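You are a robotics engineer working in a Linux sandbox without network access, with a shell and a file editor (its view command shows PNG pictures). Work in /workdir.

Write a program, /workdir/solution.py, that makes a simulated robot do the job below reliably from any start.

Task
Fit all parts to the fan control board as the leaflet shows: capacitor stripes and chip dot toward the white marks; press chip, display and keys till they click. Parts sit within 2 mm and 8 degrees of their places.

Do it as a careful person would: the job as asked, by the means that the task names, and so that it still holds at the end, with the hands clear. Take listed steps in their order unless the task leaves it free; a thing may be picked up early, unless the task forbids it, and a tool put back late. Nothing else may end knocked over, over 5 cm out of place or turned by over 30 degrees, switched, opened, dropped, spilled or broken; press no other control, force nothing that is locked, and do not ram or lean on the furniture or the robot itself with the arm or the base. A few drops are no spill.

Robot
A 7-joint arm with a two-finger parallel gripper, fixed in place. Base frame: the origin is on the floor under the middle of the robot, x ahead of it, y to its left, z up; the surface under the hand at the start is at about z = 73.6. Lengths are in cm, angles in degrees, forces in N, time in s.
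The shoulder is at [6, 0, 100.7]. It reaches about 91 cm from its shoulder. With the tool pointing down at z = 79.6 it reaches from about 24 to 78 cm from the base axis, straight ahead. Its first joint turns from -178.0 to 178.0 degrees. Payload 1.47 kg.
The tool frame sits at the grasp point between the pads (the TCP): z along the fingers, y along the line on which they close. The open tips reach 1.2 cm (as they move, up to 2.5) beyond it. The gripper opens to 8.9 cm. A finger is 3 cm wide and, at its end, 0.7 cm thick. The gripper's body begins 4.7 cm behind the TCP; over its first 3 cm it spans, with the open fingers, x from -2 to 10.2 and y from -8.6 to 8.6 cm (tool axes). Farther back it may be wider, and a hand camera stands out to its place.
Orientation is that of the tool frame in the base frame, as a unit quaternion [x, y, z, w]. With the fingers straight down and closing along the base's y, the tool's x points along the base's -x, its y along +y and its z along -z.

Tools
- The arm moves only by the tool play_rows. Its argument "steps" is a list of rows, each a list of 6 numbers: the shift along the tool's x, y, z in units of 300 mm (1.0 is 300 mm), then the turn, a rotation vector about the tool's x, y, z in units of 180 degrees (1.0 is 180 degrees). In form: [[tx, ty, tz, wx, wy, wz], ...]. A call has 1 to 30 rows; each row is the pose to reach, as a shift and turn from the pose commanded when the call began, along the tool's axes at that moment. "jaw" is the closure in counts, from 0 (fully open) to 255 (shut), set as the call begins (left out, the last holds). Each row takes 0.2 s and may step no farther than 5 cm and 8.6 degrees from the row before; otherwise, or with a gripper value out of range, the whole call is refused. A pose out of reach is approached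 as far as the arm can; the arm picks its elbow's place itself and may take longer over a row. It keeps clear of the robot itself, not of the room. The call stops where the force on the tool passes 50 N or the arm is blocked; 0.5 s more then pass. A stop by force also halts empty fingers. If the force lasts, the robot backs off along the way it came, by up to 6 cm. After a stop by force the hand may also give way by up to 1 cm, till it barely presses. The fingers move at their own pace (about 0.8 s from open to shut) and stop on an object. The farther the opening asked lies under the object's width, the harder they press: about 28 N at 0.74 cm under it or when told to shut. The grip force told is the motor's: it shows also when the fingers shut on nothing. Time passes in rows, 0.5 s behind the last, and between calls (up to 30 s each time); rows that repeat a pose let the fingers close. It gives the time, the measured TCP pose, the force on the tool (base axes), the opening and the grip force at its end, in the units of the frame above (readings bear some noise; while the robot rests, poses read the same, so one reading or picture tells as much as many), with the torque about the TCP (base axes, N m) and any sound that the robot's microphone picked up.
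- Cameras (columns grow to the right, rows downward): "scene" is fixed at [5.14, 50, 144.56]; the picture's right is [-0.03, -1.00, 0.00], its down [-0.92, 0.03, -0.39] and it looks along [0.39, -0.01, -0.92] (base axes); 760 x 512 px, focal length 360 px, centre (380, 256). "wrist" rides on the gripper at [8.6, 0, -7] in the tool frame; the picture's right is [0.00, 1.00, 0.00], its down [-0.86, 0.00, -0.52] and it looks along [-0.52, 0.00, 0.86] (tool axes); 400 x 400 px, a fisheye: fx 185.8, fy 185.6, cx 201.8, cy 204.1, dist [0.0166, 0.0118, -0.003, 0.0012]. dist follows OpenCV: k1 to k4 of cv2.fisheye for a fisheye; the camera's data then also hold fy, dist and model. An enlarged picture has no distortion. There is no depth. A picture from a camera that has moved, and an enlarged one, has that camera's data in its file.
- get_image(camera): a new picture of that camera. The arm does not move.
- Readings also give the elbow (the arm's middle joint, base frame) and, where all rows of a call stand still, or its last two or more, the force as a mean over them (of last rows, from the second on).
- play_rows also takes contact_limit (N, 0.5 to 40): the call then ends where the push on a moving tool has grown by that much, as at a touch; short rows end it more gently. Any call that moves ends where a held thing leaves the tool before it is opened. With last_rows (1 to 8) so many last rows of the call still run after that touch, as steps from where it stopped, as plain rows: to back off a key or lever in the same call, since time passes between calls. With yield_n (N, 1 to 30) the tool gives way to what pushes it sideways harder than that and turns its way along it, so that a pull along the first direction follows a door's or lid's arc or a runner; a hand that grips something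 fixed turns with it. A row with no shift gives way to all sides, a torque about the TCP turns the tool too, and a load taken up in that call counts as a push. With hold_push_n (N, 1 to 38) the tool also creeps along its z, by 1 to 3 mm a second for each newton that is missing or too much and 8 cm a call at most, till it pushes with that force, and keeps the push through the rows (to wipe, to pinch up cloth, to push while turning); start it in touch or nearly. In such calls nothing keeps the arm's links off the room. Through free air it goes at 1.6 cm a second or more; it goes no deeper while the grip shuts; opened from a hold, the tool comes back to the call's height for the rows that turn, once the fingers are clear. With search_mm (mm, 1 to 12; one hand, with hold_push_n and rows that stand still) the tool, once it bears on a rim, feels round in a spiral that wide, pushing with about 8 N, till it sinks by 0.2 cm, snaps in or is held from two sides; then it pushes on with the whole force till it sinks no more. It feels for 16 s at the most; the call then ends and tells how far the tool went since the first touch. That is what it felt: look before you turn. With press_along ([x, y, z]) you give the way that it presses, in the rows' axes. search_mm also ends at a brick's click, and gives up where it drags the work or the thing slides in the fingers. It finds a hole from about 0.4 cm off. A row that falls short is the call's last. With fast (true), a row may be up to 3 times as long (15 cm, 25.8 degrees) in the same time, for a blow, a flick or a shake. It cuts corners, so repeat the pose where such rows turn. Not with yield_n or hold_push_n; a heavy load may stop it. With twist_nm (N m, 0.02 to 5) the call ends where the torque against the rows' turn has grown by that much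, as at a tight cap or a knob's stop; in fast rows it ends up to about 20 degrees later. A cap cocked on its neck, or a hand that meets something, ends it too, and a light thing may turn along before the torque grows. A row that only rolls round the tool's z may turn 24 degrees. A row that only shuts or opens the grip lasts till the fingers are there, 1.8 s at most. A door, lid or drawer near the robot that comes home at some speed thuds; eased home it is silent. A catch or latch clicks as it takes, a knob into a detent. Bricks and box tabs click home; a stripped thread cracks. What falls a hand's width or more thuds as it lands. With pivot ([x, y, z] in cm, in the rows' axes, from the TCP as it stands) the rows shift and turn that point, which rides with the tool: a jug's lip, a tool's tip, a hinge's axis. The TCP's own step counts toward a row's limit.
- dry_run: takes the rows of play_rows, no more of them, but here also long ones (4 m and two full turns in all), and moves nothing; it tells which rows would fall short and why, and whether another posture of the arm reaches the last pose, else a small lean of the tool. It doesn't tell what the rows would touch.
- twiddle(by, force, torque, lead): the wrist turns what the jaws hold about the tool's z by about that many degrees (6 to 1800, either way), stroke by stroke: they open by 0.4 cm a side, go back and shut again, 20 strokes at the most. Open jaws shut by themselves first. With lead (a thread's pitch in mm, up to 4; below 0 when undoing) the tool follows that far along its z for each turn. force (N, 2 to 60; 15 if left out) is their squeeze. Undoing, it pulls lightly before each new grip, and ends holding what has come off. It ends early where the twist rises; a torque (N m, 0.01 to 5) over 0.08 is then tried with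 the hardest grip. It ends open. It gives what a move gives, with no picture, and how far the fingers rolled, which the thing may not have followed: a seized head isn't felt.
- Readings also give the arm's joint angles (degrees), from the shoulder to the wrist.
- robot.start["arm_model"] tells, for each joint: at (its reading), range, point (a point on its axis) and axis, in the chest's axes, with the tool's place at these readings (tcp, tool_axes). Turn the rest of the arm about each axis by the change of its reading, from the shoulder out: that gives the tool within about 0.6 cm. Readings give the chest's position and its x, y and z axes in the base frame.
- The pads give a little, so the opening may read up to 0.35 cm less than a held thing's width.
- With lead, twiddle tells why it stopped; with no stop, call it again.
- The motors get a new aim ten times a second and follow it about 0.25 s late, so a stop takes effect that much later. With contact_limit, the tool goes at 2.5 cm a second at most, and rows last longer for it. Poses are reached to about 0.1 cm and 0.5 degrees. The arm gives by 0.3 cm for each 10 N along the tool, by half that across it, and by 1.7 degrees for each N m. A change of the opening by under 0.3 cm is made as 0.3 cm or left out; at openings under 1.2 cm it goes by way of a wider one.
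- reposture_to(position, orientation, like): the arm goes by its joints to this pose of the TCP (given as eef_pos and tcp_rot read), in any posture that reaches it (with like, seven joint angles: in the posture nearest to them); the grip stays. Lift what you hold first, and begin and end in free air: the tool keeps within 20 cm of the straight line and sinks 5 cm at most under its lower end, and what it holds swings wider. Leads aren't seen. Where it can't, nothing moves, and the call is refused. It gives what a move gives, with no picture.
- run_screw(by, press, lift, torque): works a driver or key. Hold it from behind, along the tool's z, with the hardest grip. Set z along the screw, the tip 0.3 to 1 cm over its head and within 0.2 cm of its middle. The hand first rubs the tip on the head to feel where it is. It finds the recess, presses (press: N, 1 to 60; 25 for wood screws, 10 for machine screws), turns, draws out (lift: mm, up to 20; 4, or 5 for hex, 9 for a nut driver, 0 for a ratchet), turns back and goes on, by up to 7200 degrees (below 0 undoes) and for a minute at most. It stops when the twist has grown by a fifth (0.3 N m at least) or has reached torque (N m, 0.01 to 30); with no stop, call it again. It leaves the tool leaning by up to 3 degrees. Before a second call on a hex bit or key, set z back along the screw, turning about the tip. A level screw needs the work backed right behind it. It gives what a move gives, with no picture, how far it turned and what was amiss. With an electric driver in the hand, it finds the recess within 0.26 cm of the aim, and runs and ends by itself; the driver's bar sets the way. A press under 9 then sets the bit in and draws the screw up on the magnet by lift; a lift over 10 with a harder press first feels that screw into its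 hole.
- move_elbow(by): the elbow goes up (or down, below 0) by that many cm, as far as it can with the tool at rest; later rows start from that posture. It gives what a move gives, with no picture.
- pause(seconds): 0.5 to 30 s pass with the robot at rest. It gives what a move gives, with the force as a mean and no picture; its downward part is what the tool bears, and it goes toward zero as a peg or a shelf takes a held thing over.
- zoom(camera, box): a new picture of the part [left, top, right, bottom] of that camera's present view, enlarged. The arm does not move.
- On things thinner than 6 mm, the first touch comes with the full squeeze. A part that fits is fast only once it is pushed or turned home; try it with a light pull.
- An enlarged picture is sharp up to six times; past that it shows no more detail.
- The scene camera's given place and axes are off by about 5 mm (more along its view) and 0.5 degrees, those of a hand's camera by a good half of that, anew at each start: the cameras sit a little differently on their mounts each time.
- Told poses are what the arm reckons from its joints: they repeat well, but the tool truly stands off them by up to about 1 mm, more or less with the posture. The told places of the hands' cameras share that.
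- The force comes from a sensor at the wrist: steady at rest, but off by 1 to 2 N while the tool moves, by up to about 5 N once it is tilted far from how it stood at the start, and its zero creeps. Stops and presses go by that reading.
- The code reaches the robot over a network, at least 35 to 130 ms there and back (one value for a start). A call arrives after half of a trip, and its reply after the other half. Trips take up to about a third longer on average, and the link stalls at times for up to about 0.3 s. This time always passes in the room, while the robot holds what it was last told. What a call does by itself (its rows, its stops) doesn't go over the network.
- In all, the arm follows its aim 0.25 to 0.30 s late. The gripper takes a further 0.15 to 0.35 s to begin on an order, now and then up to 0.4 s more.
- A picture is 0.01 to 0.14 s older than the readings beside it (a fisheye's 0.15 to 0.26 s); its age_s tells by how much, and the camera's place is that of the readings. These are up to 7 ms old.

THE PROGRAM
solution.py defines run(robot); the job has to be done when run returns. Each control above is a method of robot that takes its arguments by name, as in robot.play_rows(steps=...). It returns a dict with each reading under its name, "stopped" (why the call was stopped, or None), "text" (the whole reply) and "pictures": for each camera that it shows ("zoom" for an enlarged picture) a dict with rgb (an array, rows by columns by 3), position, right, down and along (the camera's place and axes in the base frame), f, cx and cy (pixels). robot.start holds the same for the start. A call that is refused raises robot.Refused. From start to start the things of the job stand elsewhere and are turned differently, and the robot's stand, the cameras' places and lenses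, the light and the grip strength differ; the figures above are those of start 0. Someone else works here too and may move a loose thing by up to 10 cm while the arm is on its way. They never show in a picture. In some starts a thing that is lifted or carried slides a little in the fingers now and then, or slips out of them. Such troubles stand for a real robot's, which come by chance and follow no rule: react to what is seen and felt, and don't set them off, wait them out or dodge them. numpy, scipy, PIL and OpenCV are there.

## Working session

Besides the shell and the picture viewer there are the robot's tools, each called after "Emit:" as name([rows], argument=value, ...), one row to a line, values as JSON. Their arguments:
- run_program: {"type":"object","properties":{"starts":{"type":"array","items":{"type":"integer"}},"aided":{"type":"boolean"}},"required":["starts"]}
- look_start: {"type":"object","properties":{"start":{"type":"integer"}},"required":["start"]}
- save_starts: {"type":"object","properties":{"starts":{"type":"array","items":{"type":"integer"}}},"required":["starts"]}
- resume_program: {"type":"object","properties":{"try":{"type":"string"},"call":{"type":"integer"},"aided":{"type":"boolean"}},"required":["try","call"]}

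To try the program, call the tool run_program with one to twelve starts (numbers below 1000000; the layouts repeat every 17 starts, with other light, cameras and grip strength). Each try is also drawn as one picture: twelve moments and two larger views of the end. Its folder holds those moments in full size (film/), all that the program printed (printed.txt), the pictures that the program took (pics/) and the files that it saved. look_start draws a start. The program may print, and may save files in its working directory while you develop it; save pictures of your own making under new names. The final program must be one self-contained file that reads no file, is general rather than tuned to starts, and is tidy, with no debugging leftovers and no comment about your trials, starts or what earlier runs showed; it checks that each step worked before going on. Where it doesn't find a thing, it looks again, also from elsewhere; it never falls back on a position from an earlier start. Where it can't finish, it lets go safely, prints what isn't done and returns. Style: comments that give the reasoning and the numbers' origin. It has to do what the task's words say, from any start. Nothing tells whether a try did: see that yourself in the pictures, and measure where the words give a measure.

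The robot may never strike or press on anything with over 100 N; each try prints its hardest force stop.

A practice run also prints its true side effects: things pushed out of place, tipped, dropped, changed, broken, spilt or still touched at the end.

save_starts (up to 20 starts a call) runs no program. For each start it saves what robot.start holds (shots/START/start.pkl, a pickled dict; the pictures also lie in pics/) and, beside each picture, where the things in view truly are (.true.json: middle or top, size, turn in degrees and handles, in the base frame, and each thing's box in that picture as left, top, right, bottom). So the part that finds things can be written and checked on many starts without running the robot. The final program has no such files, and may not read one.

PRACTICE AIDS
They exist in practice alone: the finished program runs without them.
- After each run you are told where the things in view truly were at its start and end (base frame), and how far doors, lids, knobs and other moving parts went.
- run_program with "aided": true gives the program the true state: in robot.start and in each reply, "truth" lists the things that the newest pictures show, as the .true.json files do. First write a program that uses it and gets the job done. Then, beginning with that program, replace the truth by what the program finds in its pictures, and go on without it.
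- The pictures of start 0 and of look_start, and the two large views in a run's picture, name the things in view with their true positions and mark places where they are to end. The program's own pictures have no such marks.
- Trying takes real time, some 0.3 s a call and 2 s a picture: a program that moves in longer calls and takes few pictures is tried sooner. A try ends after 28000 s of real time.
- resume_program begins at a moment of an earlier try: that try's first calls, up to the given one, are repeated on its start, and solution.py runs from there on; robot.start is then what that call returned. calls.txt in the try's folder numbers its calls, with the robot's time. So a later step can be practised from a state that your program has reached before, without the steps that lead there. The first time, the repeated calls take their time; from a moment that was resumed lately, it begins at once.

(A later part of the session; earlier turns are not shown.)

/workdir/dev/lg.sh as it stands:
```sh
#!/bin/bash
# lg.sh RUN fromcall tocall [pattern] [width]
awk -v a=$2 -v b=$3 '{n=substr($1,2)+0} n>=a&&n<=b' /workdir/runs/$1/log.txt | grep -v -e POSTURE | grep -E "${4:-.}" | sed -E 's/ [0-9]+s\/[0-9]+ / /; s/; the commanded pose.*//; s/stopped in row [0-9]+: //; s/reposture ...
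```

```bash
cd /workdir && grep -n "===== yellow\|===== grey\|GIVEUP" runs/029_start42/log.txt | cut -c1-80; awk '/===== yellow/,/GIVEUP grey/' runs/029_start42/log.txt | grep  "plan\|PRINT\|survey" | sed -E 's/ [0-9]+s\/[0-9]+ / /; s/  +/ /g' | cut -c1-120 | head -60
```

```text
298:[1157 1609s/2946 v274] ===== yellow capacitor (-6.3, 3.6, 0)
409:[1645 2399s/3953 v377] PRINT GIVEUP yellow capacitor
410:[1645 2399s/3953 v377] ===== grey capacitor (10.2, 3.6, 0)
471:[2336 3186s/4976 v700] PRINT GIVEUP grey capacitor
[1157 v274] plan r56 t90 -> t90 [22.74 41.44 74.82] c1.0 w1.9 lean10/10 tip[-0.6 0.1 0.9] y[ 0. -0. 1.]
[1185 v280] plan r45 t90 -> t90 [23.05 41.55 74.82] c0.6 w2.6 lean0/0 tip[-0. -0.3 0.6] y[-1. 0. 0.]
[1213 v286] plan r46 t90 -> t90 [23.47 42.03 74.82] c0.6 w2.6 lean0/0 tip[ 0. -0.4 0.6] y[-1. -0. -0.]
[1241 v292] plan r46 t90 -> t90 [23.47 42.03 74.82] c0.6 w2.6 lean0/0 tip[-0. -0.4 0.6] y[ 1. -0. 0.]
[1269 v298] plan r45 t90 -> t90 [23.47 42.04 74.82] c0.6 w2.6 lean0/0 tip[ 0. -0.4 0.6] y[-1. -0. -0.]
[1297 v304] plan r46 t90 -> t90 [23.47 42.04 74.82] c0.8 w2.6 lean15/15 tip[0. 0.1 1.6] y[ 1. 0. -0.]
[1325 v310] plan r45 t90 -> t90 [23.47 42.04 74.82] c0.8 w2.6 lean15/15 tip[-0. 0. 1.6] y[-1. 0. 0.]
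[1353 v316] plan r46 t90 -> t90 [21.69 42.7 74.82] c0.8 w2.6 lean15/15 tip[0. 0. 0.3] y[1. 0. 0.]
[1382 v322] plan r46 t90 -> t90 [21.69 42.7 74.82] c0.8 w2.6 lean15/15 tip[-0. 0. 1.6] y[ 1. -0. 0.]
[1410 v328] plan r46 t90 -> t90 [23.31 41.77 74.82] c0.9 w2.6 lean0/0 tip[ 0. -0.3 -0.2] y[1. 0. 0.]
[1423 v330] PRINT yellow capacitor: stopped on the way (the held thing left the tool; the commanded pose is now the meas
[1434 v333] plan r46 t90 -> t90 [23.27 41.72 74.82] c0.6 w2.6 lean0/0 tip[-0. 0.4 1. ] y[-1. -0. -0.]
[1462 v339] plan r45 t90 -> t90 [23.27 41.72 74.82] c0.6 w2.6 lean0/0 tip[ 0. -0.3 0.9] y[ 1. 0. -0.]
[1490 v345] plan r45 t90 -> t90 [23.45 41.99 74.82] c0.6 w2.6 lean0/0 tip[ 0. -0.4 1.3] y[-1. -0. -0.]
[1518 v351] plan r46 t90 -> t90 [23.11 43.16 74.82] c0.8 w2.6 lean0/0 tip[-0. -0.3 2.1] y[ 1. -0. -0.]
[1546 v357] plan r46 t90 -> t90 [22.82 43.3 74.82] c0.6 w2.6 lean0/0 tip[-0. -0.4 1. ] y[ 1. -0. 0.]
[1574 v363] plan r46 t90 -> t90 [22.81 43.3 74.82] c0.6 w2.6 lean0/0 tip[-0. -0.3 1. ] y[ 1. -0. 0.]
[1602 v369] plan r46 t90 -> t90 [22.17 43.23 74.82] c0.8 w2.6 lean15/15 tip[0. 0. 1.6] y[ 1. 0. -0.]
[1615 v371] PRINT yellow capacitor: stopped on the way (the held thing left the tool; the commanded pose is now the meas
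[1626 v374] plan r46 t90 -> t90 [22.23 41.49 74.82] c0.6 w2.6 lean0/0 tip[ 0. -0.4 0.9] y[-1. -0. -0.]
[1645 v377] PRINT GIVEUP yellow capacitor
[1645 v377] plan r75 t90 -> t90 [21.54 42.98 74.97] c0.9 w3.2 lean20/20 tip[-0. -0. 1.2] y[-1. 0. -0.]
[1736 v421] survey 11 patches 2 things
[1774 v433] PRINT grey capacitor: no grip suits the grey capacitor
[1786 v436] plan r45 t90 -> seat c2.6 w1.4 lean65/25 tip[ 1. -0. 1.9] y[-0. -1. -0.]
[1797 v437] PRINT grey capacitor: the fingers missed it
[1870 v478] survey 12 patches 3 things
[2143 v622] survey 9 patches 4 things
[2234 v650] PRINT grey capacitor: it is nowhere in sight
[2296 v688] survey 10 patches 4 things
[2334 v700] PRINT grey capacitor: no grip suits the grey capacitor
[2336 v700] PRINT GIVEUP grey capacitor
```

```bash
cd /workdir && grep -n "=====\|GIVEUP" runs/029_start44/log.txt | sed -E 's/ [0-9]+s\/[0-9]+ / /' | cut -c1-60 | head -8; dev/lg.sh 029_start44 380 760 . 150 | grep -v " id " | head -70
```

```text
6:[91 v49] ===== display (-10.3, -3.6, 0.58)
43:[334 v139] ===== chip (-5.4, -3.6, 0.5)
58:[376 v146] ===== white key (5.1, -3.6, 0.4)
85:[462 v167] ===== white key (7.8, -3.6, 0.4)
100:[502 v174] ===== white key (10.5, -3.6, 0.4)
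172:[1573 v738] PRINT GIVEUP white key
173:[1573 v738] ===== red key (2.2, -3.6, 0.4)
188:[1613 v745] ===== terminal strip (-10.3, 3.6, 0)
380 v147] confirm [.02 -.02 .] rate .68 T-
388 v148] load [.01 .03 .01] [-. -. .] w 1.24 20.4 sup .8 T-
389 v148] reposture_to heard None stopped the held thing left the tool
389 v148] PRINT white key: stopped on the way (the held thing left the tool
394 v150] board True [.01 .02 -.] .02
402 v154] review chip True .25
411 v157] REFUSED [50.4 -5.31 .26 130.9 .03 54.3 -.05] [32.8 32.8 92.0]
411 v157] REFUSED [33.1 -5.96 .18 146.0 -45.1 18.9 29.6] [44.9 24.8 88.9]
422 v160] plan r53 t0 -> seat c1.4 w1.2 lean0/0 tip[. . .2] y[1. -. .]
423 v160] play_rows heard thud stopped None
426 v161] confirm [.01 .02 .] rate .75 T-
434 v162] load [.01 -.04 .01] [. -. -.] w 1.24 21.7 sup .79 T-
437 v163] load [-.01 .02 -.01] [-. -. .] w 1.24 21.4 sup .79 T-
438 v164] board True [-.03 . .] -.0
441 v165] load [-. -.01 .06] [-. -1. -.] w 1.24 20.8 sup .83 T-
444 v165] tap [.11 -.04 .4] [-.77 -.88 5.42]
447 v165] play_rows heard snap stopped None
447 v165] tap [-.06 -.01 -.] [.64 -2.1 2.36]
448 v165] eased [-.07 -. .01] [1.04 -2.27 -.3]
453 v166] board True [.01 -.04 .] -.04
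454 v167] seat [-.03 -.1 .17] 1.71 .72 T-
458 v167] top [-.02 .05 .03]
460 v167] pressed [-.01 .07 .01] [-3.14 -3.93 12.7] True
462 v167] ===== white key (7.8, -3.6, .4)
462 v167] plan r53 t0 -> seat c1.4 w1.2 lean0/0 tip[-. -. .2] y[.97 -.26 -.]
466 v168] confirm [.01 . .] rate .75 T-
474 v169] load [.05 .04 .04] [-. -. .] w 1.21 20.6 sup .77 T-
477 v170] load [-.02 -.01 -.02] [-. -. .] w 1.21 20.4 sup .78 T-
478 v171] board True [-.01 . .] -.0
481 v172] load [. -.06 -.06] [-. -1. .] w 1.21 20.8 sup .76 T-
484 v172] tap [-.06 .04 .32] [-.59 -.46 3.78]
487 v172] tap [-.03 -.01 -.14] [.04 .04 -.13]
488 v172] eased [-.04 -. -.13] [.02 .05 -.13]
493 v173] board True [-.01 .01 .] .01
494 v174] seat [-.06 .09 .32] 1.75 .57 T-
498 v174] top [.02 .06 .15]
500 v174] play_rows heard snap stopped None
500 v174] pressed [.01 .07 -.] [-3.18 -3.56 11.3] True
502 v174] ===== white key (10.5, -3.6, .4)
515 v179] board True [.1 .16 .] .05
564 v212] survey 4 patches 15 things
608 v229] board True [.09 .13 .] -.0
737 v322] survey 7 patches 15 things
```

```bash
cd /workdir && cat src/50_arm.py src/55_eyes.py; sed -n 385,392p runs/029_start44/calls.txt | cut -c1-250; sed -n 420,424p runs/029_start44/calls.txt | cut -c1-100
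```

```text
# ---------------------------------------------------------------------------
# Moving
# ---------------------------------------------------------------------------

GIVE = np.array([0.015, 0.015, 0.04])  # cm for each newton: the arm's, and downward the pads' too


class Trouble(Exception):
    """A step did not work; whoever catches this looks again and tries anew."""


class NoWay(Trouble):
    """The arm cannot get to a pose."""


class NotFound(Trouble):
    """The whole table has been searched for a part."""


def leaning(azimuth, lean=0.0, twist=0.0):
    """Tool axes that point down and outward by the lean; untwisted, the camera is outermost."""
    return turns(2, azimuth) @ turns(1, -lean) @ turns(2, twist) @ turns(0, 180)


def azimuth_of(point):
    return heading(point - SHOULDER)


class Arm:
    """The robot's controls and its newest readings."""

    def __init__(self, robot):
        self.robot = robot
        self.load = np.zeros((0, 3))  # points over the held part, in the tool frame
        self.clicked = False
        self.note(robot.start)
        self.zero = self.force  # the force read while nothing was touched
        self.given = 0 * UP     # how far a push has given way to the side

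    def note(self, reply):
        """Keep a reply's readings; tells whether its call ran to the end."""
        self.tool = pose(reply["eef_pos"], Rotation.from_quat(reply["tcp_rot"]).as_matrix())
        self.joints, self.width = np.array(reply["joint angles"]), reply["width"]
        self.grip_force = reply["grip_force"]
        self.force = np.array(reply.get("mean force", reply["wrist_force"]))
        self.stopped = reply.get("stopped")
        self.clicked |= "snap" in str(reply.get("heard"))
        self.settled = False
        return not self.stopped

    def settle(self):
        """A picture lags the readings by 0.2 s, and the arm still creeps 0.1 cm after a move."""
        if not self.settled:
            self.note(self.robot.pause(seconds=0.7))
            self.settled = True

    @property
    def tip(self):
        return apply(self.tool, UP * tip_reach(self.width))

    def shift(self, way=0 * UP, turn=0 * UP, pace=2.5, rest=2, width=None, **options):
        """A straight move in base axes, at pace cm a row; rest rows let the arm settle."""
        count = min(int(max(norm(way) / pace, norm(turn) / 5)) + 1, 30 - rest)
        shares = np.arange(1, count + 1) / count
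        if "contact_limit" not in options:
            shares = np.sin(shares * np.pi / 2)
        if width is not None:
            options["jaw"] = int(np.clip(round(255 * (1 - width / FULL_WIDTH)), 0, 255))
        row = np.r_[way @ self.tool[:3, :3] / 30, turn @ self.tool[:3, :3] / 180]
        steps = np.outer(np.r_[shares, np.ones(rest)], row).tolist()
        return self.note(self.robot.play_rows(steps=steps, **options))

    def move(self, goal, **options):
        return self.shift(goal[:3, 3] - self.tool[:3, 3], rotvec(goal @ inv(self.tool)), **options)

    def set_width(self, width):
        self.shift(width=width, rest=1)

    def touch(self, way, force=3.0):
        """Creep along the way; tells whether something was met. A stop acts 0.25 s late, which
        at 0.5 cm/s adds 4 N."""
        return not self.shift(way, pace=0.1, contact_limit=force)

    @property
    def bearing(self):
        return (self.force - self.zero)[2]

    def push(self, force, done):
        """Bears down in steps, up to a force. Left alone the arm would also push sideways, with
        some 40 % of that, which shifts the board; so it gives way to the side."""
        for _ in range(10):
            if self.bearing > force or done():
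                break
            way = GIVE * [*(self.force - self.zero)[:2], -min(9, force + 3 - self.bearing)]
            self.given = self.given + way * [1, 1, 0]
            self.shift(way, pace=0.2)

    def ease(self, lift=0.0):
        """Takes the push off by the way it came, and rises."""
        self.shift(UP * (GIVE[2] * self.bearing + lift) - self.given)
        self.given = 0 * UP

    def gap(self, bodies, joints):
        tool = forward(joints)[0]
        load = bodies.distance(apply(tool, self.load)).min() if len(self.load) else np.inf
        return min(body_gap(bodies, tool, self.width, joints),
                   finger_gap(bodies, tool, self.width), load)

    def route(self, goal, bodies, refused):
        """Postures to pass through so that turning the joints evenly keeps clear of the bodies.

        refused: pairs of postures between which the robot found no way.
        """
        first, (last, strain) = self.joints, best_posture(goal, fine=True)
        if np.isinf(strain):
            raise NoWay("the arm does not reach there")
        needed = min(2.0, 0.7 * self.gap(bodies, first) - 0.1, 0.7 * self.gap(bodies, last) - 0.1)
        stops = [first, last]
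        for tool, joints in ((self.tool, first), (goal, last)):
            inward = -ring(azimuth_of(tool[:3, 3]))
            for way in (6 * UP, 12 * UP + 6 * inward):
                posture, strain = best_posture(pose(way) @ tool)
                stops += [posture] * bool(np.isfinite(strain))
            # Drawn in, 30 cm over the table, the hand is free to turn any way.
            stops += [np.array([joints[0], -20, 0, 120, 0, 80, q[6]]) for q in (first, last)]
        queue, reached = [(0.0, [0])], set()
        while queue:
            cost, path = heappop(queue)
            if path[-1] in reached:
                continue
            if len(path) > 1:
                a, b = stops[path[-2]], stops[path[-1]]
                between = np.linspace(a, b, int(np.abs(b - a).max() / 2.5) + 3)[1:]
                if (any(np.abs(leg - [a, b]).max() < 3 for leg in refused)
                        or any(self.gap(bodies, q) < needed for q in between)):
                    continue
            if path[-1] == 1:
                return [stops[k] for k in path[1:]]
            reached.add(path[-1])
            for k, stop in enumerate(stops):
                heappush(queue, (cost + 100 + norm(stop - stops[path[-1]]), path + [k]))
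        raise NoWay("no free way leads there")

    def turn_joints(self, joints):
        """Wide swings are halved. The robot goes straight by its joints only if the tool keeps
        near the straight line (20 cm, and 5 cm under it), and refuses to swing a load far."""
        goal = forward(joints)[0]
        ends = np.array([self.tool[:3, 3], goal[:3, 3]])
        way = np.array([forward(q)[0][:3, 3] for q in np.linspace(self.joints, joints, 9)])
        if (norm(way - np.linspace(*ends, 9), axis=1).max() < 17
                and way[:, 2].min() > ends[:, 2].min() - 4):
            try:
                if self.note(self.robot.reposture_to(
                        position=goal[:3, 3].tolist(), like=joints.tolist(),
                        orientation=Rotation.from_matrix(goal[:3, :3]).as_quat().tolist())):
                    return
                raise Trouble(f"stopped on the way ({self.stopped})")
            except self.robot.Refused:
                if np.abs(joints - self.joints).max() < 20:
                    raise
        self.turn_joints((self.joints + joints) / 2)
        self.turn_joints(joints)

    def travel(self, goal, bodies):
        refused = []
        while len(refused) < 5:
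            try:
                for joints in self.route(goal, bodies, refused):
                    self.turn_joints(joints)
                return
            except self.robot.Refused:
                refused.append(np.array([self.joints, joints]))
        raise NoWay("the robot finds no way there")


class Eyes:
    """The wrist camera, with its mounting error and colour cast taken out once known."""

    SHARPEST = 33  # half the side of the box that is enlarged six times

    def __init__(self, arm):
        self.arm = arm
        self.lens = arm.robot.get_image(camera="wrist")["pictures"]["wrist"]
        self.error, self.gains = pose(), np.ones(3, np.float32)

    def zoom(self, corners):
        self.arm.settle()
        corners = np.clip(np.round(corners), 0, 400).astype(int).tolist()
        picture = self.arm.robot.zoom(camera="wrist", box=corners)["pictures"]["zoom"]
        ends, gripper, _ = hand_solids(self.arm.width)
        return View(picture["rgb"] * self.gains, picture, camera_pose(picture) @ self.error,
                    Bodies([(self.arm.tool, ends + gripper)]))

    def frames(self, tool, point):
        """Whether the camera has the point well inside its picture, above the finger tips."""
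        u, v = to_pixels(self.lens, apply(inv(tool @ MOUNT), point)) - 200
        return v < 0 and np.hypot(u, v) < 155

    def look(self, point, half):
        """An enlarged view that reaches at least half (cm) to each side of a point."""
        p = apply(inv(self.arm.tool @ MOUNT @ self.error), point)
        reach = max(self.SHARPEST, self.lens["f"] * np.arctan(half / norm(p)))
        centre = np.clip(to_pixels(self.lens, p), 10, 390)
        return self.zoom(np.r_[centre - reach, centre + reach])

    def vantage(self, eye, point, bodies, twists=(0, 45, -45, 90, -90, 140, -140)):
        """A free tool pose that puts the camera at the eye with the point in view, or None."""
        for twist, lean in product(twists, (0, 15, 30, 45)):
            axes = leaning(azimuth_of(point), lean, twist)
            tool = pose(eye - axes @ MOUNT[:3, 3], axes)
            if self.frames(tool, point):
                joints, strain = best_posture(tool)
                if strain < 1.5 and self.arm.gap(bodies, joints) > 2.0:
                    return tool
        return None
385 487.8 s play_rows
386 489.2 s play_rows
387 490.5 s pause
388 490.5 s zoom
389 493.8 s reposture_to
390 495.0 s pause
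391 498.0 s reposture_to
392 499.3 s pause
420 531.5 s reposture_to
421 532.8 s pause
422 532.8 s zoom
423 540.5 s play_rows
424 542.8 s reposture_to
```

```bash
cd /workdir && for d in runs/0{1[2-9],2[0-9]}_*; do grep -n "left the tool$\|slipped out" $d/log.txt 2>/dev/null | while IFS=: read n rest; do echo "--- $d $(echo $rest | cut -c1-70)"; head -$n $d/log.txt | grep "plan" | tail -1 | sed -E 's/ [0-9]+s\/[0-9]+ / /; s/  +/ /g' | cut -c1-110;  head -$n $d/log.txt | grep "=====" | tail -1 | cut -d']' -f2 | tr '\n' ' '; head -$n $d/log.txt | grep "confirm" | tail -1 | cut -d']' -f1;  done; done; grep -c "plan" runs/029*/log.txt | tr '\n' ' '
```

```text
--- runs/025_start10 [100 142s/405 v26] PRINT purple capacitor: it slipped out of the finge
[75 v25] plan r57 t0 -> t0 [69.27 14.92 74.26] c1.9 w1.2 lean0/0 tip[ 0.6 0.4 -0. ] y[ 0.53 -0.85 -0. ]
 ===== purple capacitor (7.1, 0, 0) [79 110s/160 v26
--- runs/025_start10 [126 183s/475 v30] PRINT purple capacitor: it slipped out of the finge
[111 v29] plan r57 t0 -> seat c1.1 w1.2 lean5/5 tip[-0.1 -0. 0.3] y[-0.5 0.87 0. ]
 ===== purple capacitor (7.1, 0, 0) [115 165s/432 v30
--- runs/025_start10 [484 655s/1044 v175] PRINT purple capacitor: it slipped out of the fin
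[111 v29] plan r57 t0 -> seat c1.1 w1.2 lean5/5 tip[-0.1 -0. 0.3] y[-0.5 0.87 0. ]
 ===== purple capacitor (7.1, 0, 0) [473 637s/1008 v175
--- runs/026_start11 [88 115s/160 v30] PRINT buzzer: it slipped out of the fingers
[73 v29] plan r79 t7 -> t31 [20.56 45.38 74.55] c2.4 w1.6 lean29/17 tip[-0.5 -1. 1.1] y[ 0.87 -0.5 -0. ]
 ===== buzzer (-1.2, -3.6, 0) [77 98s/115 v30
--- runs/026_start11 [154 203s/441 v42] PRINT buzzer: it slipped out of the fingers
[110 v34] plan r79 t0 -> t0 [20.26 45.43 74.62] c1.2 w1.7 lean25/25 tip[0.4 0.4 0.8] y[ 0.77 -0.64 -0. ]
 ===== buzzer (-1.2, -3.6, 0) [114 156s/237 v35
--- runs/026_start28 [130 158s/368 v38] PRINT buzzer: it slipped out of the fingers
[86 v30] plan r79 t5 -> t5 [21.46 44.31 74.54] c1.0 w1.7 lean35/35 tip[-0.4 -0.7 1.1] y[-0.87 0.5 0. ]
 ===== buzzer (-1.2, -3.6, 0) [90 115s/158 v31
--- runs/026_start28 [198 258s/670 v50] PRINT buzzer: it slipped out of the fingers
[153 v42] plan r80 t3 -> t3 [21.4 44.36 74.54] c1.6 w1.7 lean25/25 tip[-1. -0.4 1.1] y[-0.34 0.94 -0.06]
 ===== buzzer (-1.2, -3.6, 0) [158 211s/457 v43
--- runs/027_start11 [112 147s/280 v33] PRINT buzzer: it slipped out of the fingers
[86 v30] plan r79 t0 -> t0 [20.2 45.39 74.62] c1.9 w1.7 lean30/30 tip[0.6 0.7 0.7] y[ 0.77 -0.64 -0. ]
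 ===== buzzer (-1.2, -3.6, 0) [90 117s/159 v31
--- runs/027_start11 [163 223s/499 v41] PRINT buzzer: it slipped out of the fingers
[134 v37] plan r81 t0 -> t0 [20.2 45.39 74.62] c1.9 w1.7 lean30/30 tip[-0.8 0.3 0.8] y[-0.37 -0.93 0. ]
 ===== buzzer (-1.2, -3.6, 0) [138 191s/349 v38
--- runs/027_start28 [115 146s/283 v34] PRINT buzzer: it slipped out of the fingers
[86 v30] plan r79 t0 -> t0 [21.43 44.29 74.55] c2.0 w1.7 lean30/30 tip[-0.7 0.5 0.8] y[0.53 0.85 0. ]
 ===== buzzer (-1.2, -3.6, 0) [90 116s/152 v31
--- runs/027_start28 [163 211s/458 v41] PRINT buzzer: it slipped out of the fingers
[137 v38] plan r81 t0 -> t0 [21.43 44.29 74.55] c1.9 w1.7 lean30/30 tip[0.6 0.7 0.8] y[ 0.77 -0.64 -0. ]
 ===== buzzer (-1.2, -3.6, 0) [141 184s/348 v39
--- runs/028_start11 [117 153s/320 v35] PRINT buzzer: it slipped out of the fingers
[86 v30] plan r79 t0 -> t0 [20.2 45.39 74.59] c25.8 w1.7 lean25/25 tip[-0.1 1. 0.6] y[-1. -0.09 0. ]
 ===== buzzer (-1.2, -3.6, 0) [90 119s/160 v31
--- runs/028_start28 [117 140s/280 v35] PRINT buzzer: it slipped out of the fingers
[86 v30] plan r79 t0 -> t0 [21.43 44.29 74.54] c10.2 w1.7 lean30/30 tip[0.8 0.6 0.7] y[ 0.58 -0.82 -0. ]
 ===== buzzer (-1.2, -3.6, 0) [90 108s/140 v31
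--- runs/028_start45 [114 136s/284 v34] PRINT buzzer: it slipped out of the fingers
[86 v30] plan r79 t0 -> t0 [20.31 45.93 73.86] c26.0 w1.7 lean40/40 tip[0.4 0.8 1. ] y[ 0.91 -0.42 -0. ]
 ===== buzzer (-1.2, -3.6, 0) [90 107s/143 v31
--- runs/028_start62 [115 154s/285 v34] PRINT buzzer: it slipped out of the fingers
[86 v30] plan r79 t0 -> t0 [20.12 45.86 74.23] c25.5 w1.7 lean30/30 tip[0.8 0.6 0.8] y[-0.57 0.82 0. ]
 ===== buzzer (-1.2, -3.6, 0) [91 122s/155 v31
--- runs/028_start96 [113 142s/262 v34] PRINT buzzer: it slipped out of the fingers
[86 v30] plan r79 t0 -> t0 [21.38 44.48 74.65] c10.3 w1.7 lean25/25 tip[0.4 0.3 0.6] y[ 0.58 -0.81 -0. ]
 ===== buzzer (-1.2, -3.6, 0) [90 114s/149 v31
--- runs/029_start44 [2809 3548s/6129 v955] PRINT yellow capacitor: it slipped out of the f
[2798 v954] plan r44 t90 -> t90 [18.1 41.87 74.93] c0.8 w2.6 lean15/15 tip[-0. 0. 1.6] y[ 1. -0. -0.]
 ===== yellow capacitor (-6.3, 3.6, 0) [2802 3537s/6116 v955
--- runs/029_start45 [976 1278s/1891 v317] PRINT buzzer: it slipped out of the fingers
[953 v316] plan r79 t0 -> t0 [21.72 44.41 73.87] c2.3 w1.7 lean30/30 tip[0.6 0.7 0.8] y[ 0.76 -0.65 -0. ]
 ===== buzzer (-1.2, -3.6, 0) [957 1252s/1821 v317
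--- runs/029_start45 [1021 1339s/2017 v322] PRINT buzzer: it slipped out of the fingers
[998 v321] plan r81 t0 -> t0 [21.72 44.41 73.87] c1.8 w1.7 lean30/30 tip[0.6 0.7 0.8] y[ 0.76 -0.65 -0. ]
 ===== buzzer (-1.2, -3.6, 0) [1002 1313s/1950 v322
--- runs/029_start45 [1065 1406s/2146 v327] PRINT buzzer: it slipped out of the fingers
[1043 v326] plan r82 t0 -> t0 [21.72 44.41 73.87] c2.4 w1.7 lean40/40 tip[-0.7 0.3 1. ] y[-0.39 -0.92 -0. ]
 ===== buzzer (-1.2, -3.6, 0) [1047 1381s/2095 v327
--- runs/029_start49 [1846 2652s/4200 v438] PRINT grey capacitor: it slipped out of the fin
[1835 v437] plan r54 t87 -> t87 [40.65 26.61 75.66] c1.8 w2.8 lean15/15 tip[-1. -0.8 1.6] y[ 0.02 -0.5 -0.87]
 ===== grey capacitor (10.2, 3.6, 0) [1839 2641s/4134 v438
--- runs/029_start50 [356 467s/675 v142] PRINT chip: it slipped out of the fingers
[345 v141] plan r50 t0 -> seat c3.2 w1.4 lean5/5 tip[ 0.6 -0. 0.3] y[0. 1. 0.]
 ===== chip (-5.4, -3.6, 0.5) [349 457s/664 v142
--- runs/029_start50 [378 505s/716 v146] PRINT chip: it slipped out of the fingers
[367 v145] plan r50 t0 -> seat c3.2 w1.4 lean5/5 tip[ 0.6 -0. 0.3] y[-0. -1. -0.]
 ===== chip (-5.4, -3.6, 0.5) [371 493s/703 v146
runs/029_start34/log.txt:35 runs/029_start37/log.txt:44 runs/029_start39/log.txt:30 runs/029_start40/log.txt:26 runs/029_start41/log.txt:28 runs/029_start42/log.txt:42 runs/029_start44/log.txt:45 runs/029_start45/log.txt:16 runs/029_start46/log.txt:24 runs/029_start47/log.txt:45 runs/029_start49/log.txt:57 runs/029_start50/log.txt:24 
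```

View /workdir/runs/029_start44/film.png

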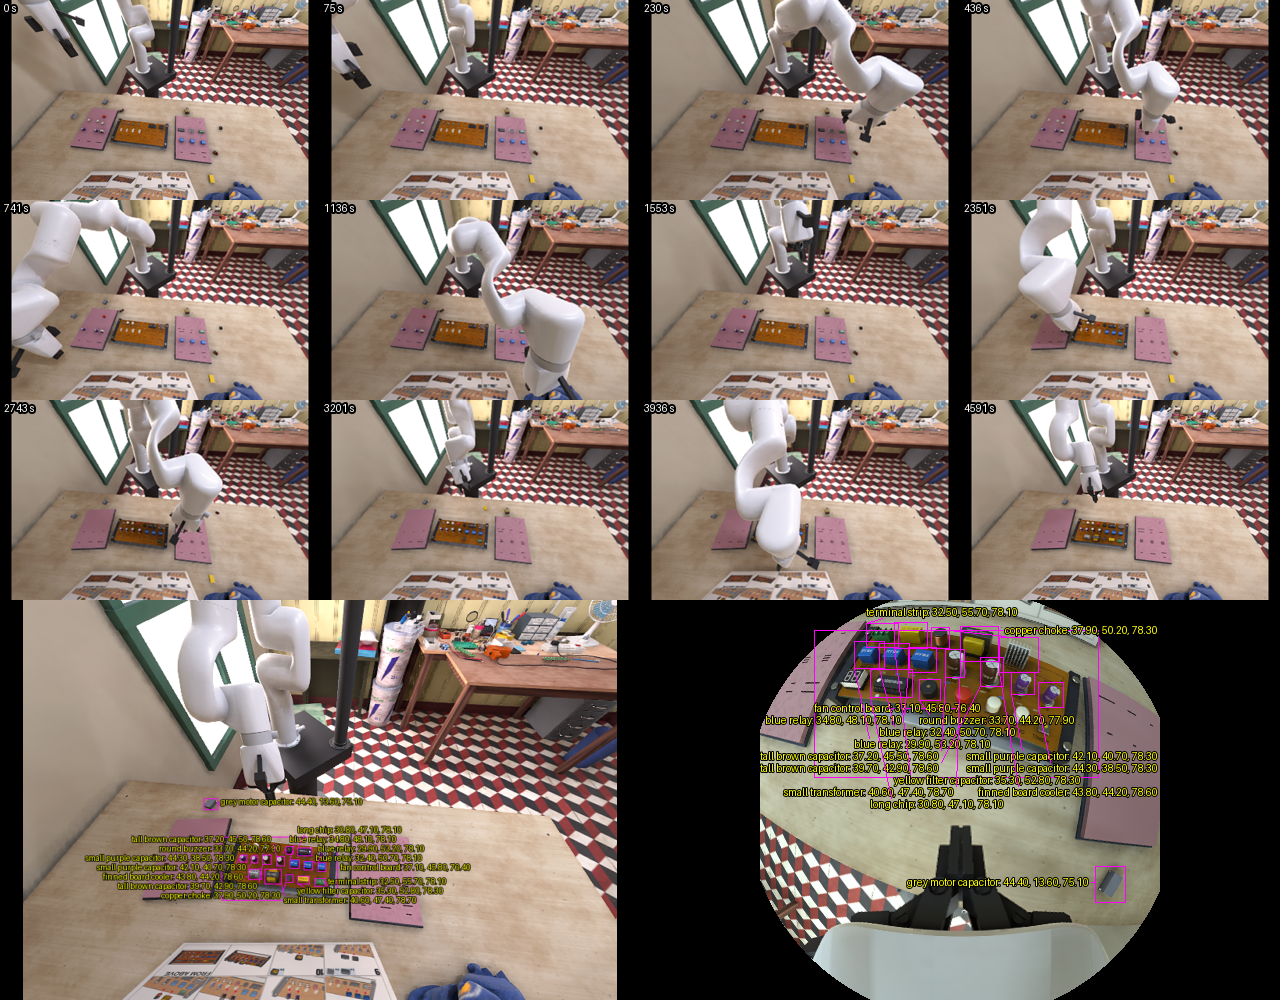

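```bash
cd /workdir && grep "grey" runs/029_start44/log.txt | sed -E 's/ [0-9]+s\/[0-9]+ / /; s/  +/ /g; s/; the commanded.*//' | cut -c1-150 | head -40; echo; for d in runs/0{1[2-9],2[0-9]}_*; do grep -n "PRINT.*left the tool" $d/log.txt 2>/dev/null | while IFS=: read n rest; do echo -n "$d $(echo $rest | cut -c1-45) | ";  head -$n $d/log.txt | grep "confirm" | tail -1 | cut -d']' -f1 | tr '\n' ' '; head -$n $d/log.txt | grep "plan" | tail -1 | sed -E 's/.* c([0-9])/c\1/; s/  +/ /g' | cut -c1-50;  done; done
```

```text
[114 v60] id [57, 58, 59] [44.71 13.2 74.38] 0.7 grey capacitor True T[0.03 0.07 0.08] tilt 90/90 yaw -180
[411 v157] id [154, 155, 156] [38.29 39.56 77.25] 0.3 grey capacitor True T[ 5.52 -24.16 -0.72] tilt 90/180 yaw 77
[422 v160] id [154, 155, 156, 157, 158, 159] [38.29 39.56 77.25] 0.45 grey capacitor True T[ 5.83 -24.95 0.06] tilt 90/90 yaw -103
[576 v218] id [212, 214, 216] [27.01 54.22 74.38] 0.72 grey capacitor True T[ 17.96 -40.37 -0.72] tilt 90/0 yaw 167
[585 v221] id [218, 219, 220] [31.47 59.39 74.38] 0.55 grey capacitor True T[ 12.3 -44.88 0.22] tilt 90/90 yaw -13
[746 v325] id [322, 323, 324] [32.77 47.21 77.58] 0.27 grey capacitor True T[ 12.85 -33.78 -3.01] tilt 90/90 yaw 76
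[755 v328] id [325, 326, 327] [33.99 40.02 74.38] 0.45 grey capacitor True T[ 9.8 -27.51 0.24] tilt 90/90 yaw -103
[773 v334] id [331, 332, 333] [25.36 49.19 74.38] 0.49 grey capacitor True T[ 17.96 -36.16 0.29] tilt 90/90 yaw -103
[782 v337] id [334, 335, 336] [31.88 59.85 74.38] 0.37 grey capacitor True T[ 12.07 -44.81 0.18] tilt 90/88 yaw 77
[810 v346] id [340, 341, 342, 343, 344, 345] [30.24 44.1 74.38] 0.32 grey capacitor True T[ 12.71 -29.5 -0.37] tilt 90/180 yaw 77
[937 v405] id [402, 403, 404] [31.49 59.39 74.38] 0.54 grey capacitor True T[ 12.29 -44.88 0.22] tilt 90/90 yaw -13
[1141 v523] id [518, 520, 522] [30.32 44.02 74.38] 0.32 grey capacitor True T[ 12.61 -29.42 0.32] tilt 90/173 yaw 77
[1150 v526] id [518, 520, 522, 523, 524, 525] [30.32 44.02 74.38] 0.34 grey capacitor True T[ 12.67 -29.45 -0.28] tilt 90/176 yaw 77
[1180 v537] id [534, 535, 536] [32.24 47.77 77.58] 0.24 grey capacitor True T[ 13.59 -33.9 -3.1 ] tilt 90/90 yaw 78
[1189 v540] id [537, 538, 539] [34.03 39.98 74.38] 0.45 grey capacitor True T[ 9.84 -27.58 0.22] tilt 90/90 yaw -103
[1198 v543] id [537, 538, 539, 540, 541, 542] [34.03 39.98 74.38] 0.3 grey capacitor True T[ 9.13 -25.87 -0.79] tilt 90/173 yaw 77
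[1332 v604] id [596, 598, 600, 601, 602, 603] [26.95 54.16 74.38] 0.38 grey capacitor True T[ 16.13 -41.03 -0.74] tilt 90/95 yaw -106
[2908 v975] ===== grey capacitor (10.2, 3.6, 0)
[2912 v976] PRINT grey capacitor: it is not where it was seen
[2946 v988] id [985, 986, 987] [31.94 58.66 75.12] 0.37 grey capacitor True T[ 12.52 -44.6 0.31] tilt 90/100 yaw 78
[2956 v991] id [985, 986, 987, 988, 989, 990] [31.94 58.66 75.12] 0.39 grey capacitor True T[ 12.87 -44.41 0.16] tilt 90/90 yaw -13
[2963 v992] PRINT grey capacitor: stopped on the way down (stopped in row 1: the force on the tool changed by as much as was asked
[3092 v1056] id [1046, 1049, 1051, 1053, 1054, 1055] [27.18 54.59 74.38] 0.63 grey capacitor True T[ 16.76 -40.34 0.19] tilt 90/98 yaw -13
[3092 v1056] PRINT grey capacitor: no grip suits the grey capacitor
[3103 v1059] id [1056, 1057, 1058] [27.47 54.12 75.8 ] 0.39 grey capacitor False T[ 17.3 -40.94 -1.49] tilt 90/84 yaw 159
[3113 v1062] id [1056, 1057, 1058, 1059, 1060, 1061] [27.47 54.12 75.8 ] 0.49 grey capacitor False T[ 17.86 -39.14 0.36] tilt 90/90 yaw 77
[3113 v1062] PRINT grey capacitor: no grip suits the grey capacitor
[3125 v1065] id [1062, 1063, 1064] [26.36 52.56 76. ] 0.48 grey capacitor True T[ 19.8 -38.52 -0.99] tilt 90/90 yaw 107
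[3130 v1066] PRINT grey capacitor: stopped on the way down (stopped in row 3: the force on the tool changed by as much as was asked
[3259 v1128] id [1122, 1123, 1124, 1125, 1126, 1127] [27.48 54.81 74.38] 0.68 grey capacitor False T[ 16.83 -41.23 -0.99] tilt 90/90 yaw -100
[3259 v1128] PRINT grey capacitor: no grip suits the grey capacitor
[3270 v1131] id [1128, 1129, 1130] [27.4 54.65 75.52] 0.43 grey capacitor True T[ 18.58 -39.78 -0.82] tilt 90/180 yaw 167
[3406 v1198] id [1192, 1194, 1196] [45.78 13.4 74.38] 0.27 grey capacitor False T[-0.88 0.29 0.06] tilt 90/90 yaw -90
[3406 v1198] id [1193, 1195, 1197] [43.42 14.13 74.38] 0.29 grey capacitor False T[-0.04 -0.14 0.06] tilt 90/90 yaw 90
[3415 v1201] id [1193, 1195, 1197, 1198, 1199, 1200] [43.42 14.13 74.38] 0.31 grey capacitor False T[-0.04 -0.15 0.06] tilt 90/90 yaw 90
[3596 v1311] PRINT grey capacitor: it is nowhere in sight
[3598 v1311] PRINT GIVEUP grey capacitor
[3708 v1333] PRINT Not fitted: white key, grey capacitor

runs/019_start9 [800 1181s/1678 v238] PRINT buzzer: stopped o | [790 1165s/1658 v237 c1.7 w1.7 lean21/10 tip[0. 0. 0.4] y[ 1. -0. 0.]
runs/019_start9 [1089 1589s/2171 v320] PRINT buzzer: stopped  | [1079 1574s/2155 v319 c1.4 w1.7 lean2/5 tip[-0. 0. 0.3] y[0.97 0.26 0. ]
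runs/021_start12 [395 525s/642 v158] PRINT chip: stopped on th | [382 509s/618 v155 c3.2 w1.4 lean5/5 tip[-0.6 0. 0.3] y[0. 1. 0.]
runs/021_start14 [1167 1645s/2863 v277] PRINT grey capacitor:  | [1157 1630s/2845 v276 c2.8 w3.2 lean60/30 tip[0. 0.7 1.3] y[ 1. -0. 0.]
runs/029_start39 [1281 1770s/2886 v295] PRINT yellow capacitor | [1270 1754s/2862 v294 c3.3 w2.6 lean65/25 tip[0. 0.9 0.8] y[ 1. -0. 0.]
runs/029_start42 [1423 2040s/3488 v330] PRINT yellow capacitor | [1414 2027s/3470 v329 c0.9 w2.6 lean0/0 tip[ 0. -0.3 -0.2] y[1. 0. 0.]
runs/029_start42 [1615 2352s/3890 v371] PRINT yellow capacitor | [1606 2338s/3872 v370 c0.8 w2.6 lean15/15 tip[0. 0. 1.6] y[ 1. 0. -0.]
runs/029_start44 [389 494s/734 v148] PRINT white key: stopped  | [380 479s/713 v147 c1.4 w1.2 lean0/0 tip[-0. -0. 0.2] y[ 0.5 -0.87 -0
runs/029_start44 [2506 3046s/5525 v891] PRINT yellow capacitor | [2497 3033s/5507 v890 c0.6 w2.6 lean0/0 tip[ 0. -0.4 1.3] y[ 1. 0. -0.]
runs/029_start45 [451 592s/862 v175] PRINT chip: stopped on th | [442 578s/843 v174 c2.3 w1.4 lean0/0 tip[-0. 0. 0.1] y[0. 1. 0.]
```

```bash
cd /workdir && dev/lg.sh 029_start45 1064 1200 . 140 | head -50
```

```text
1065 v327] PRINT buzzer: it slipped out of the fingers
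1074 v330] id [327, 328, 329] [25.5 80.4 73.6] .62 buzzer True T[.09 -.08 .01] tilt 0/0 yaw -117
1074 v330] plan r84 t0 -> t25 [21.5 44.5 73.8] c1.5 w1.6 lean35/10 tip[. .9 .4] y[1. -. .]
1078 v331] confirm [-.05 -.01 -.] rate .78 T[.14 -.07 .01] tilt 0/0 yaw -117
1086 v332] load [-.3 -.03 .22] [. 9. -.] w 1.68 21.6 sup .79 T[.05 -.12 -.42] tilt 11/9 yaw -124
1089 v333] load [.08 .03 -.37] [-. 37. -.] w 1.68 20.8 sup .84 T[.02 -.1 -.08] tilt 9/12 yaw -120
1101 v336] id [333, 334, 335] [21.5 44.4 73.3] .34 grey False T[19.7 -13.6 -1.17] tilt 90/90 yaw 39
1110 v339] id [333, 334, 335, 336, 337, 338] [21.5 44.4 73.3] .26 grey True T[19.3 -12.8 -.09] tilt 90/90 yaw -21
1135 v348] board True [-.07 .14 -.] .16
1184 v381] survey 34 patches 7 things
1194 v384] id [381, 382, 383] [23.5 29.1 73.3] .35 cooler False T[14.2 -3.62 .2] tilt 90/91 yaw 100
```

View /workdir/runs/029_start45/film.png

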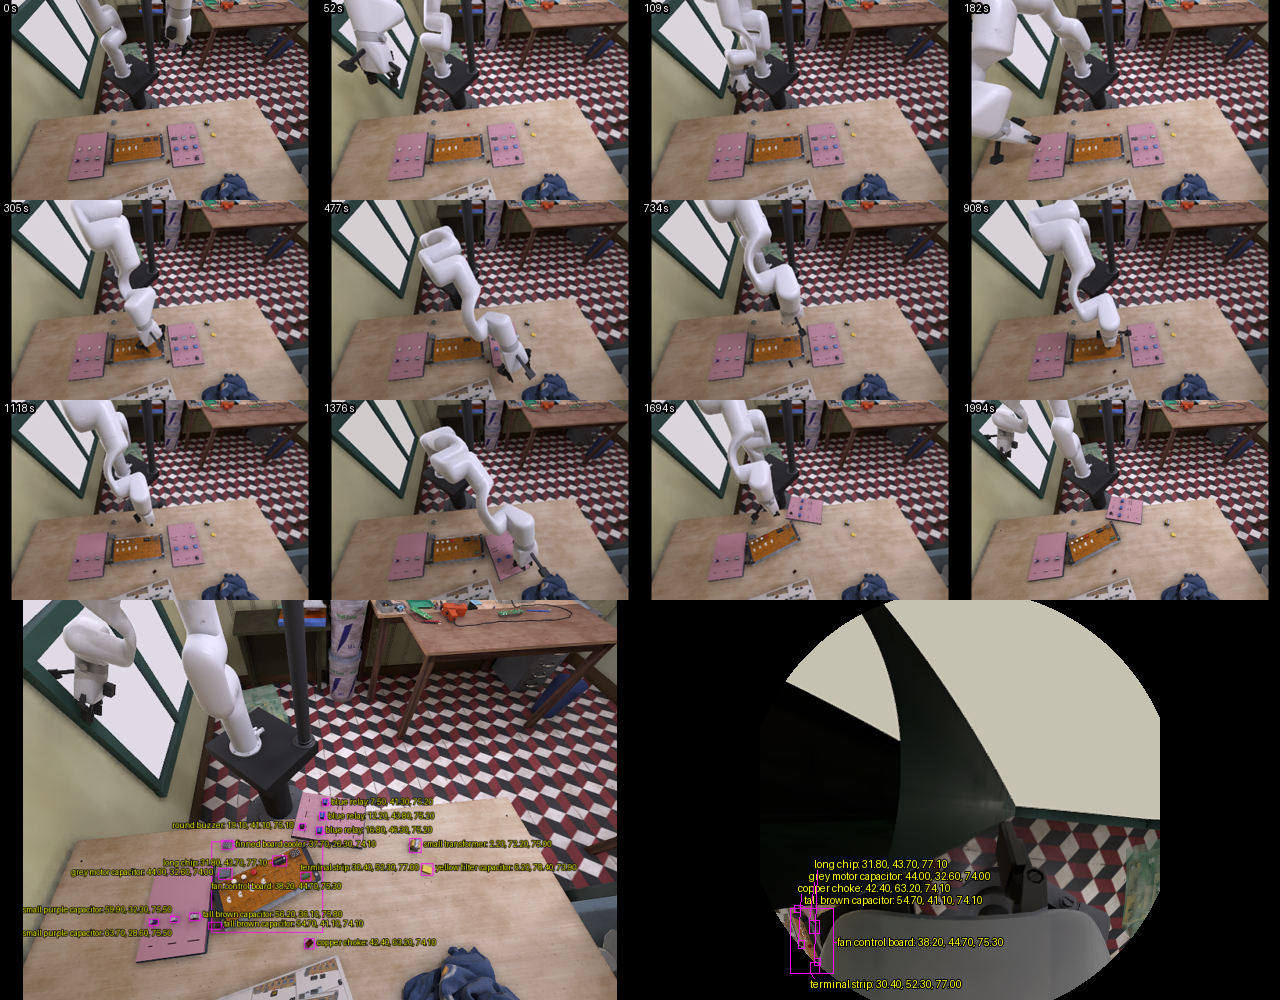

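```bash
cd /workdir && dev/lg.sh 029_start50 340 470 . 130 | head -40; awk '/===== relay \(-6.8/,/===== relay \(-3.3/' runs/029_start50/log.txt | sed -E 's/ [0-9]+s\/[0-9]+ / /; s/  +/ /g; s/; the commanded.*//' | cut -c1-130
```

```text
343 v141] play_rows heard snap stopped None
343 v141] pressed [.04 .01 -.03] [-7.54 1.96 27.1] True
345 v141] ===== chip (-5.4, -3.6, .5)
345 v141] plan r50 t0 -> seat c3.2 w1.4 lean5/5 tip[.6 -. .3] y[. 1. .]
349 v142] confirm [.04 -.01 .] rate .75 T[-.03 .07 .01] tilt 0/0 yaw -1
355 v142] play_rows heard None stopped the held thing left the tool
356 v142] PRINT chip: it slipped out of the fingers
367 v145] id [142, 143, 144] [48.2 26.0 75.] .6 chip True T[.03 .06 .03] tilt 0/0 yaw -0
367 v145] plan r50 t0 -> seat c3.2 w1.4 lean5/5 tip[.6 -. .3] y[-. -1. -.]
371 v146] confirm [-.03 -. -.] rate .69 T[.05 .07 .03] tilt 0/0 yaw 0
377 v146] play_rows heard None stopped the held thing left the tool
378 v146] PRINT chip: it slipped out of the fingers
389 v149] id [146, 147, 148] [48.2 26.1 75.0] .31 chip True T[-6.87 2.12 1.15] tilt 180/90 yaw -76
398 v152] id [146, 147, 148, 149, 150, 151] [48.2 26.1 75.0] .33 choke False T[9.77 -6.82 .05] tilt 90/90 yaw 96
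411 v157] board True [-.05 .12 -.] .08
460 v190] survey 5 patches 18 things
469 v193] id [190, 191, 192] [42.4 25.1 74.6] .62 chip True T[-.09 .02 .4] tilt 180/2 yaw 0
469 v193] haul
[848 v268] ===== relay (-6.8, 0, 0)
[848 v268] plan r58 t0 -> seat c0.8 w1.6 lean0/0 tip[-0. 0. 0.5] y[0. 1. 0.]
[852 v269] confirm [0.11 0. 0. ] rate 0.8 T[-0.07 0.01 0.05] tilt 0/0 yaw -1
[860 v269] draw True 0.05
[864 v270] load [-0.01 0.05 -0.01] [-0. 0. 0.] w 1.56 18.7 sup 0.8 T[-0.05 0.07 0.03] tilt 0/0 yaw -0
[867 v271] load [ 0.06 0. -0.11] [-0. 2. 0.] w 1.56 19.0 sup 0.8 T[ 0.01 -0.05 0.09] tilt 0/2 yaw -1
[868 v272] board True [ 0. 0.06 -0. ] 0.05
[871 v273] load [0.01 0. 0.01] [-0. 0. 0.] w 1.56 18.7 sup 0.79 T[ 0.06 -0.12 0.15] tilt 2/0 yaw -0
[874 v273] tap [-0.07 -0.14 0.39] [-1.6 -0.28 6.32]
[877 v273] tap [ 0.07 -0.03 0.35] [-2.33 0.78 8.99]
[879 v273] pushed [0.06 0.02 0.02] [-4.13 1.21 16.66]
[881 v274] load [ 0.02 -0.02 0.02] [ 0. -0. -0.] w 1.56 18.0 sup 0.76 T[ 0.09 -0.11 0.12] tilt 2/0 yaw -0
[882 v274] eased [ 0.07 0.01 -0. ] [1.69 0.8 2.52]
[887 v275] board True [ 0.07 -0.05 0. ] -0.06
[888 v276] seat [-0.03 -0. 0.03] 1.59 0.59 T[0.04 0.01 0.12] tilt 2/0 yaw -0
[892 v276] top [0.06 0.03 0.06]
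[896 v276] pressed [ 0.14 0.04 -0.01] [-8.03 0.04 27.33] False
[898 v276] ===== relay (-3.3, 0, 0)
```

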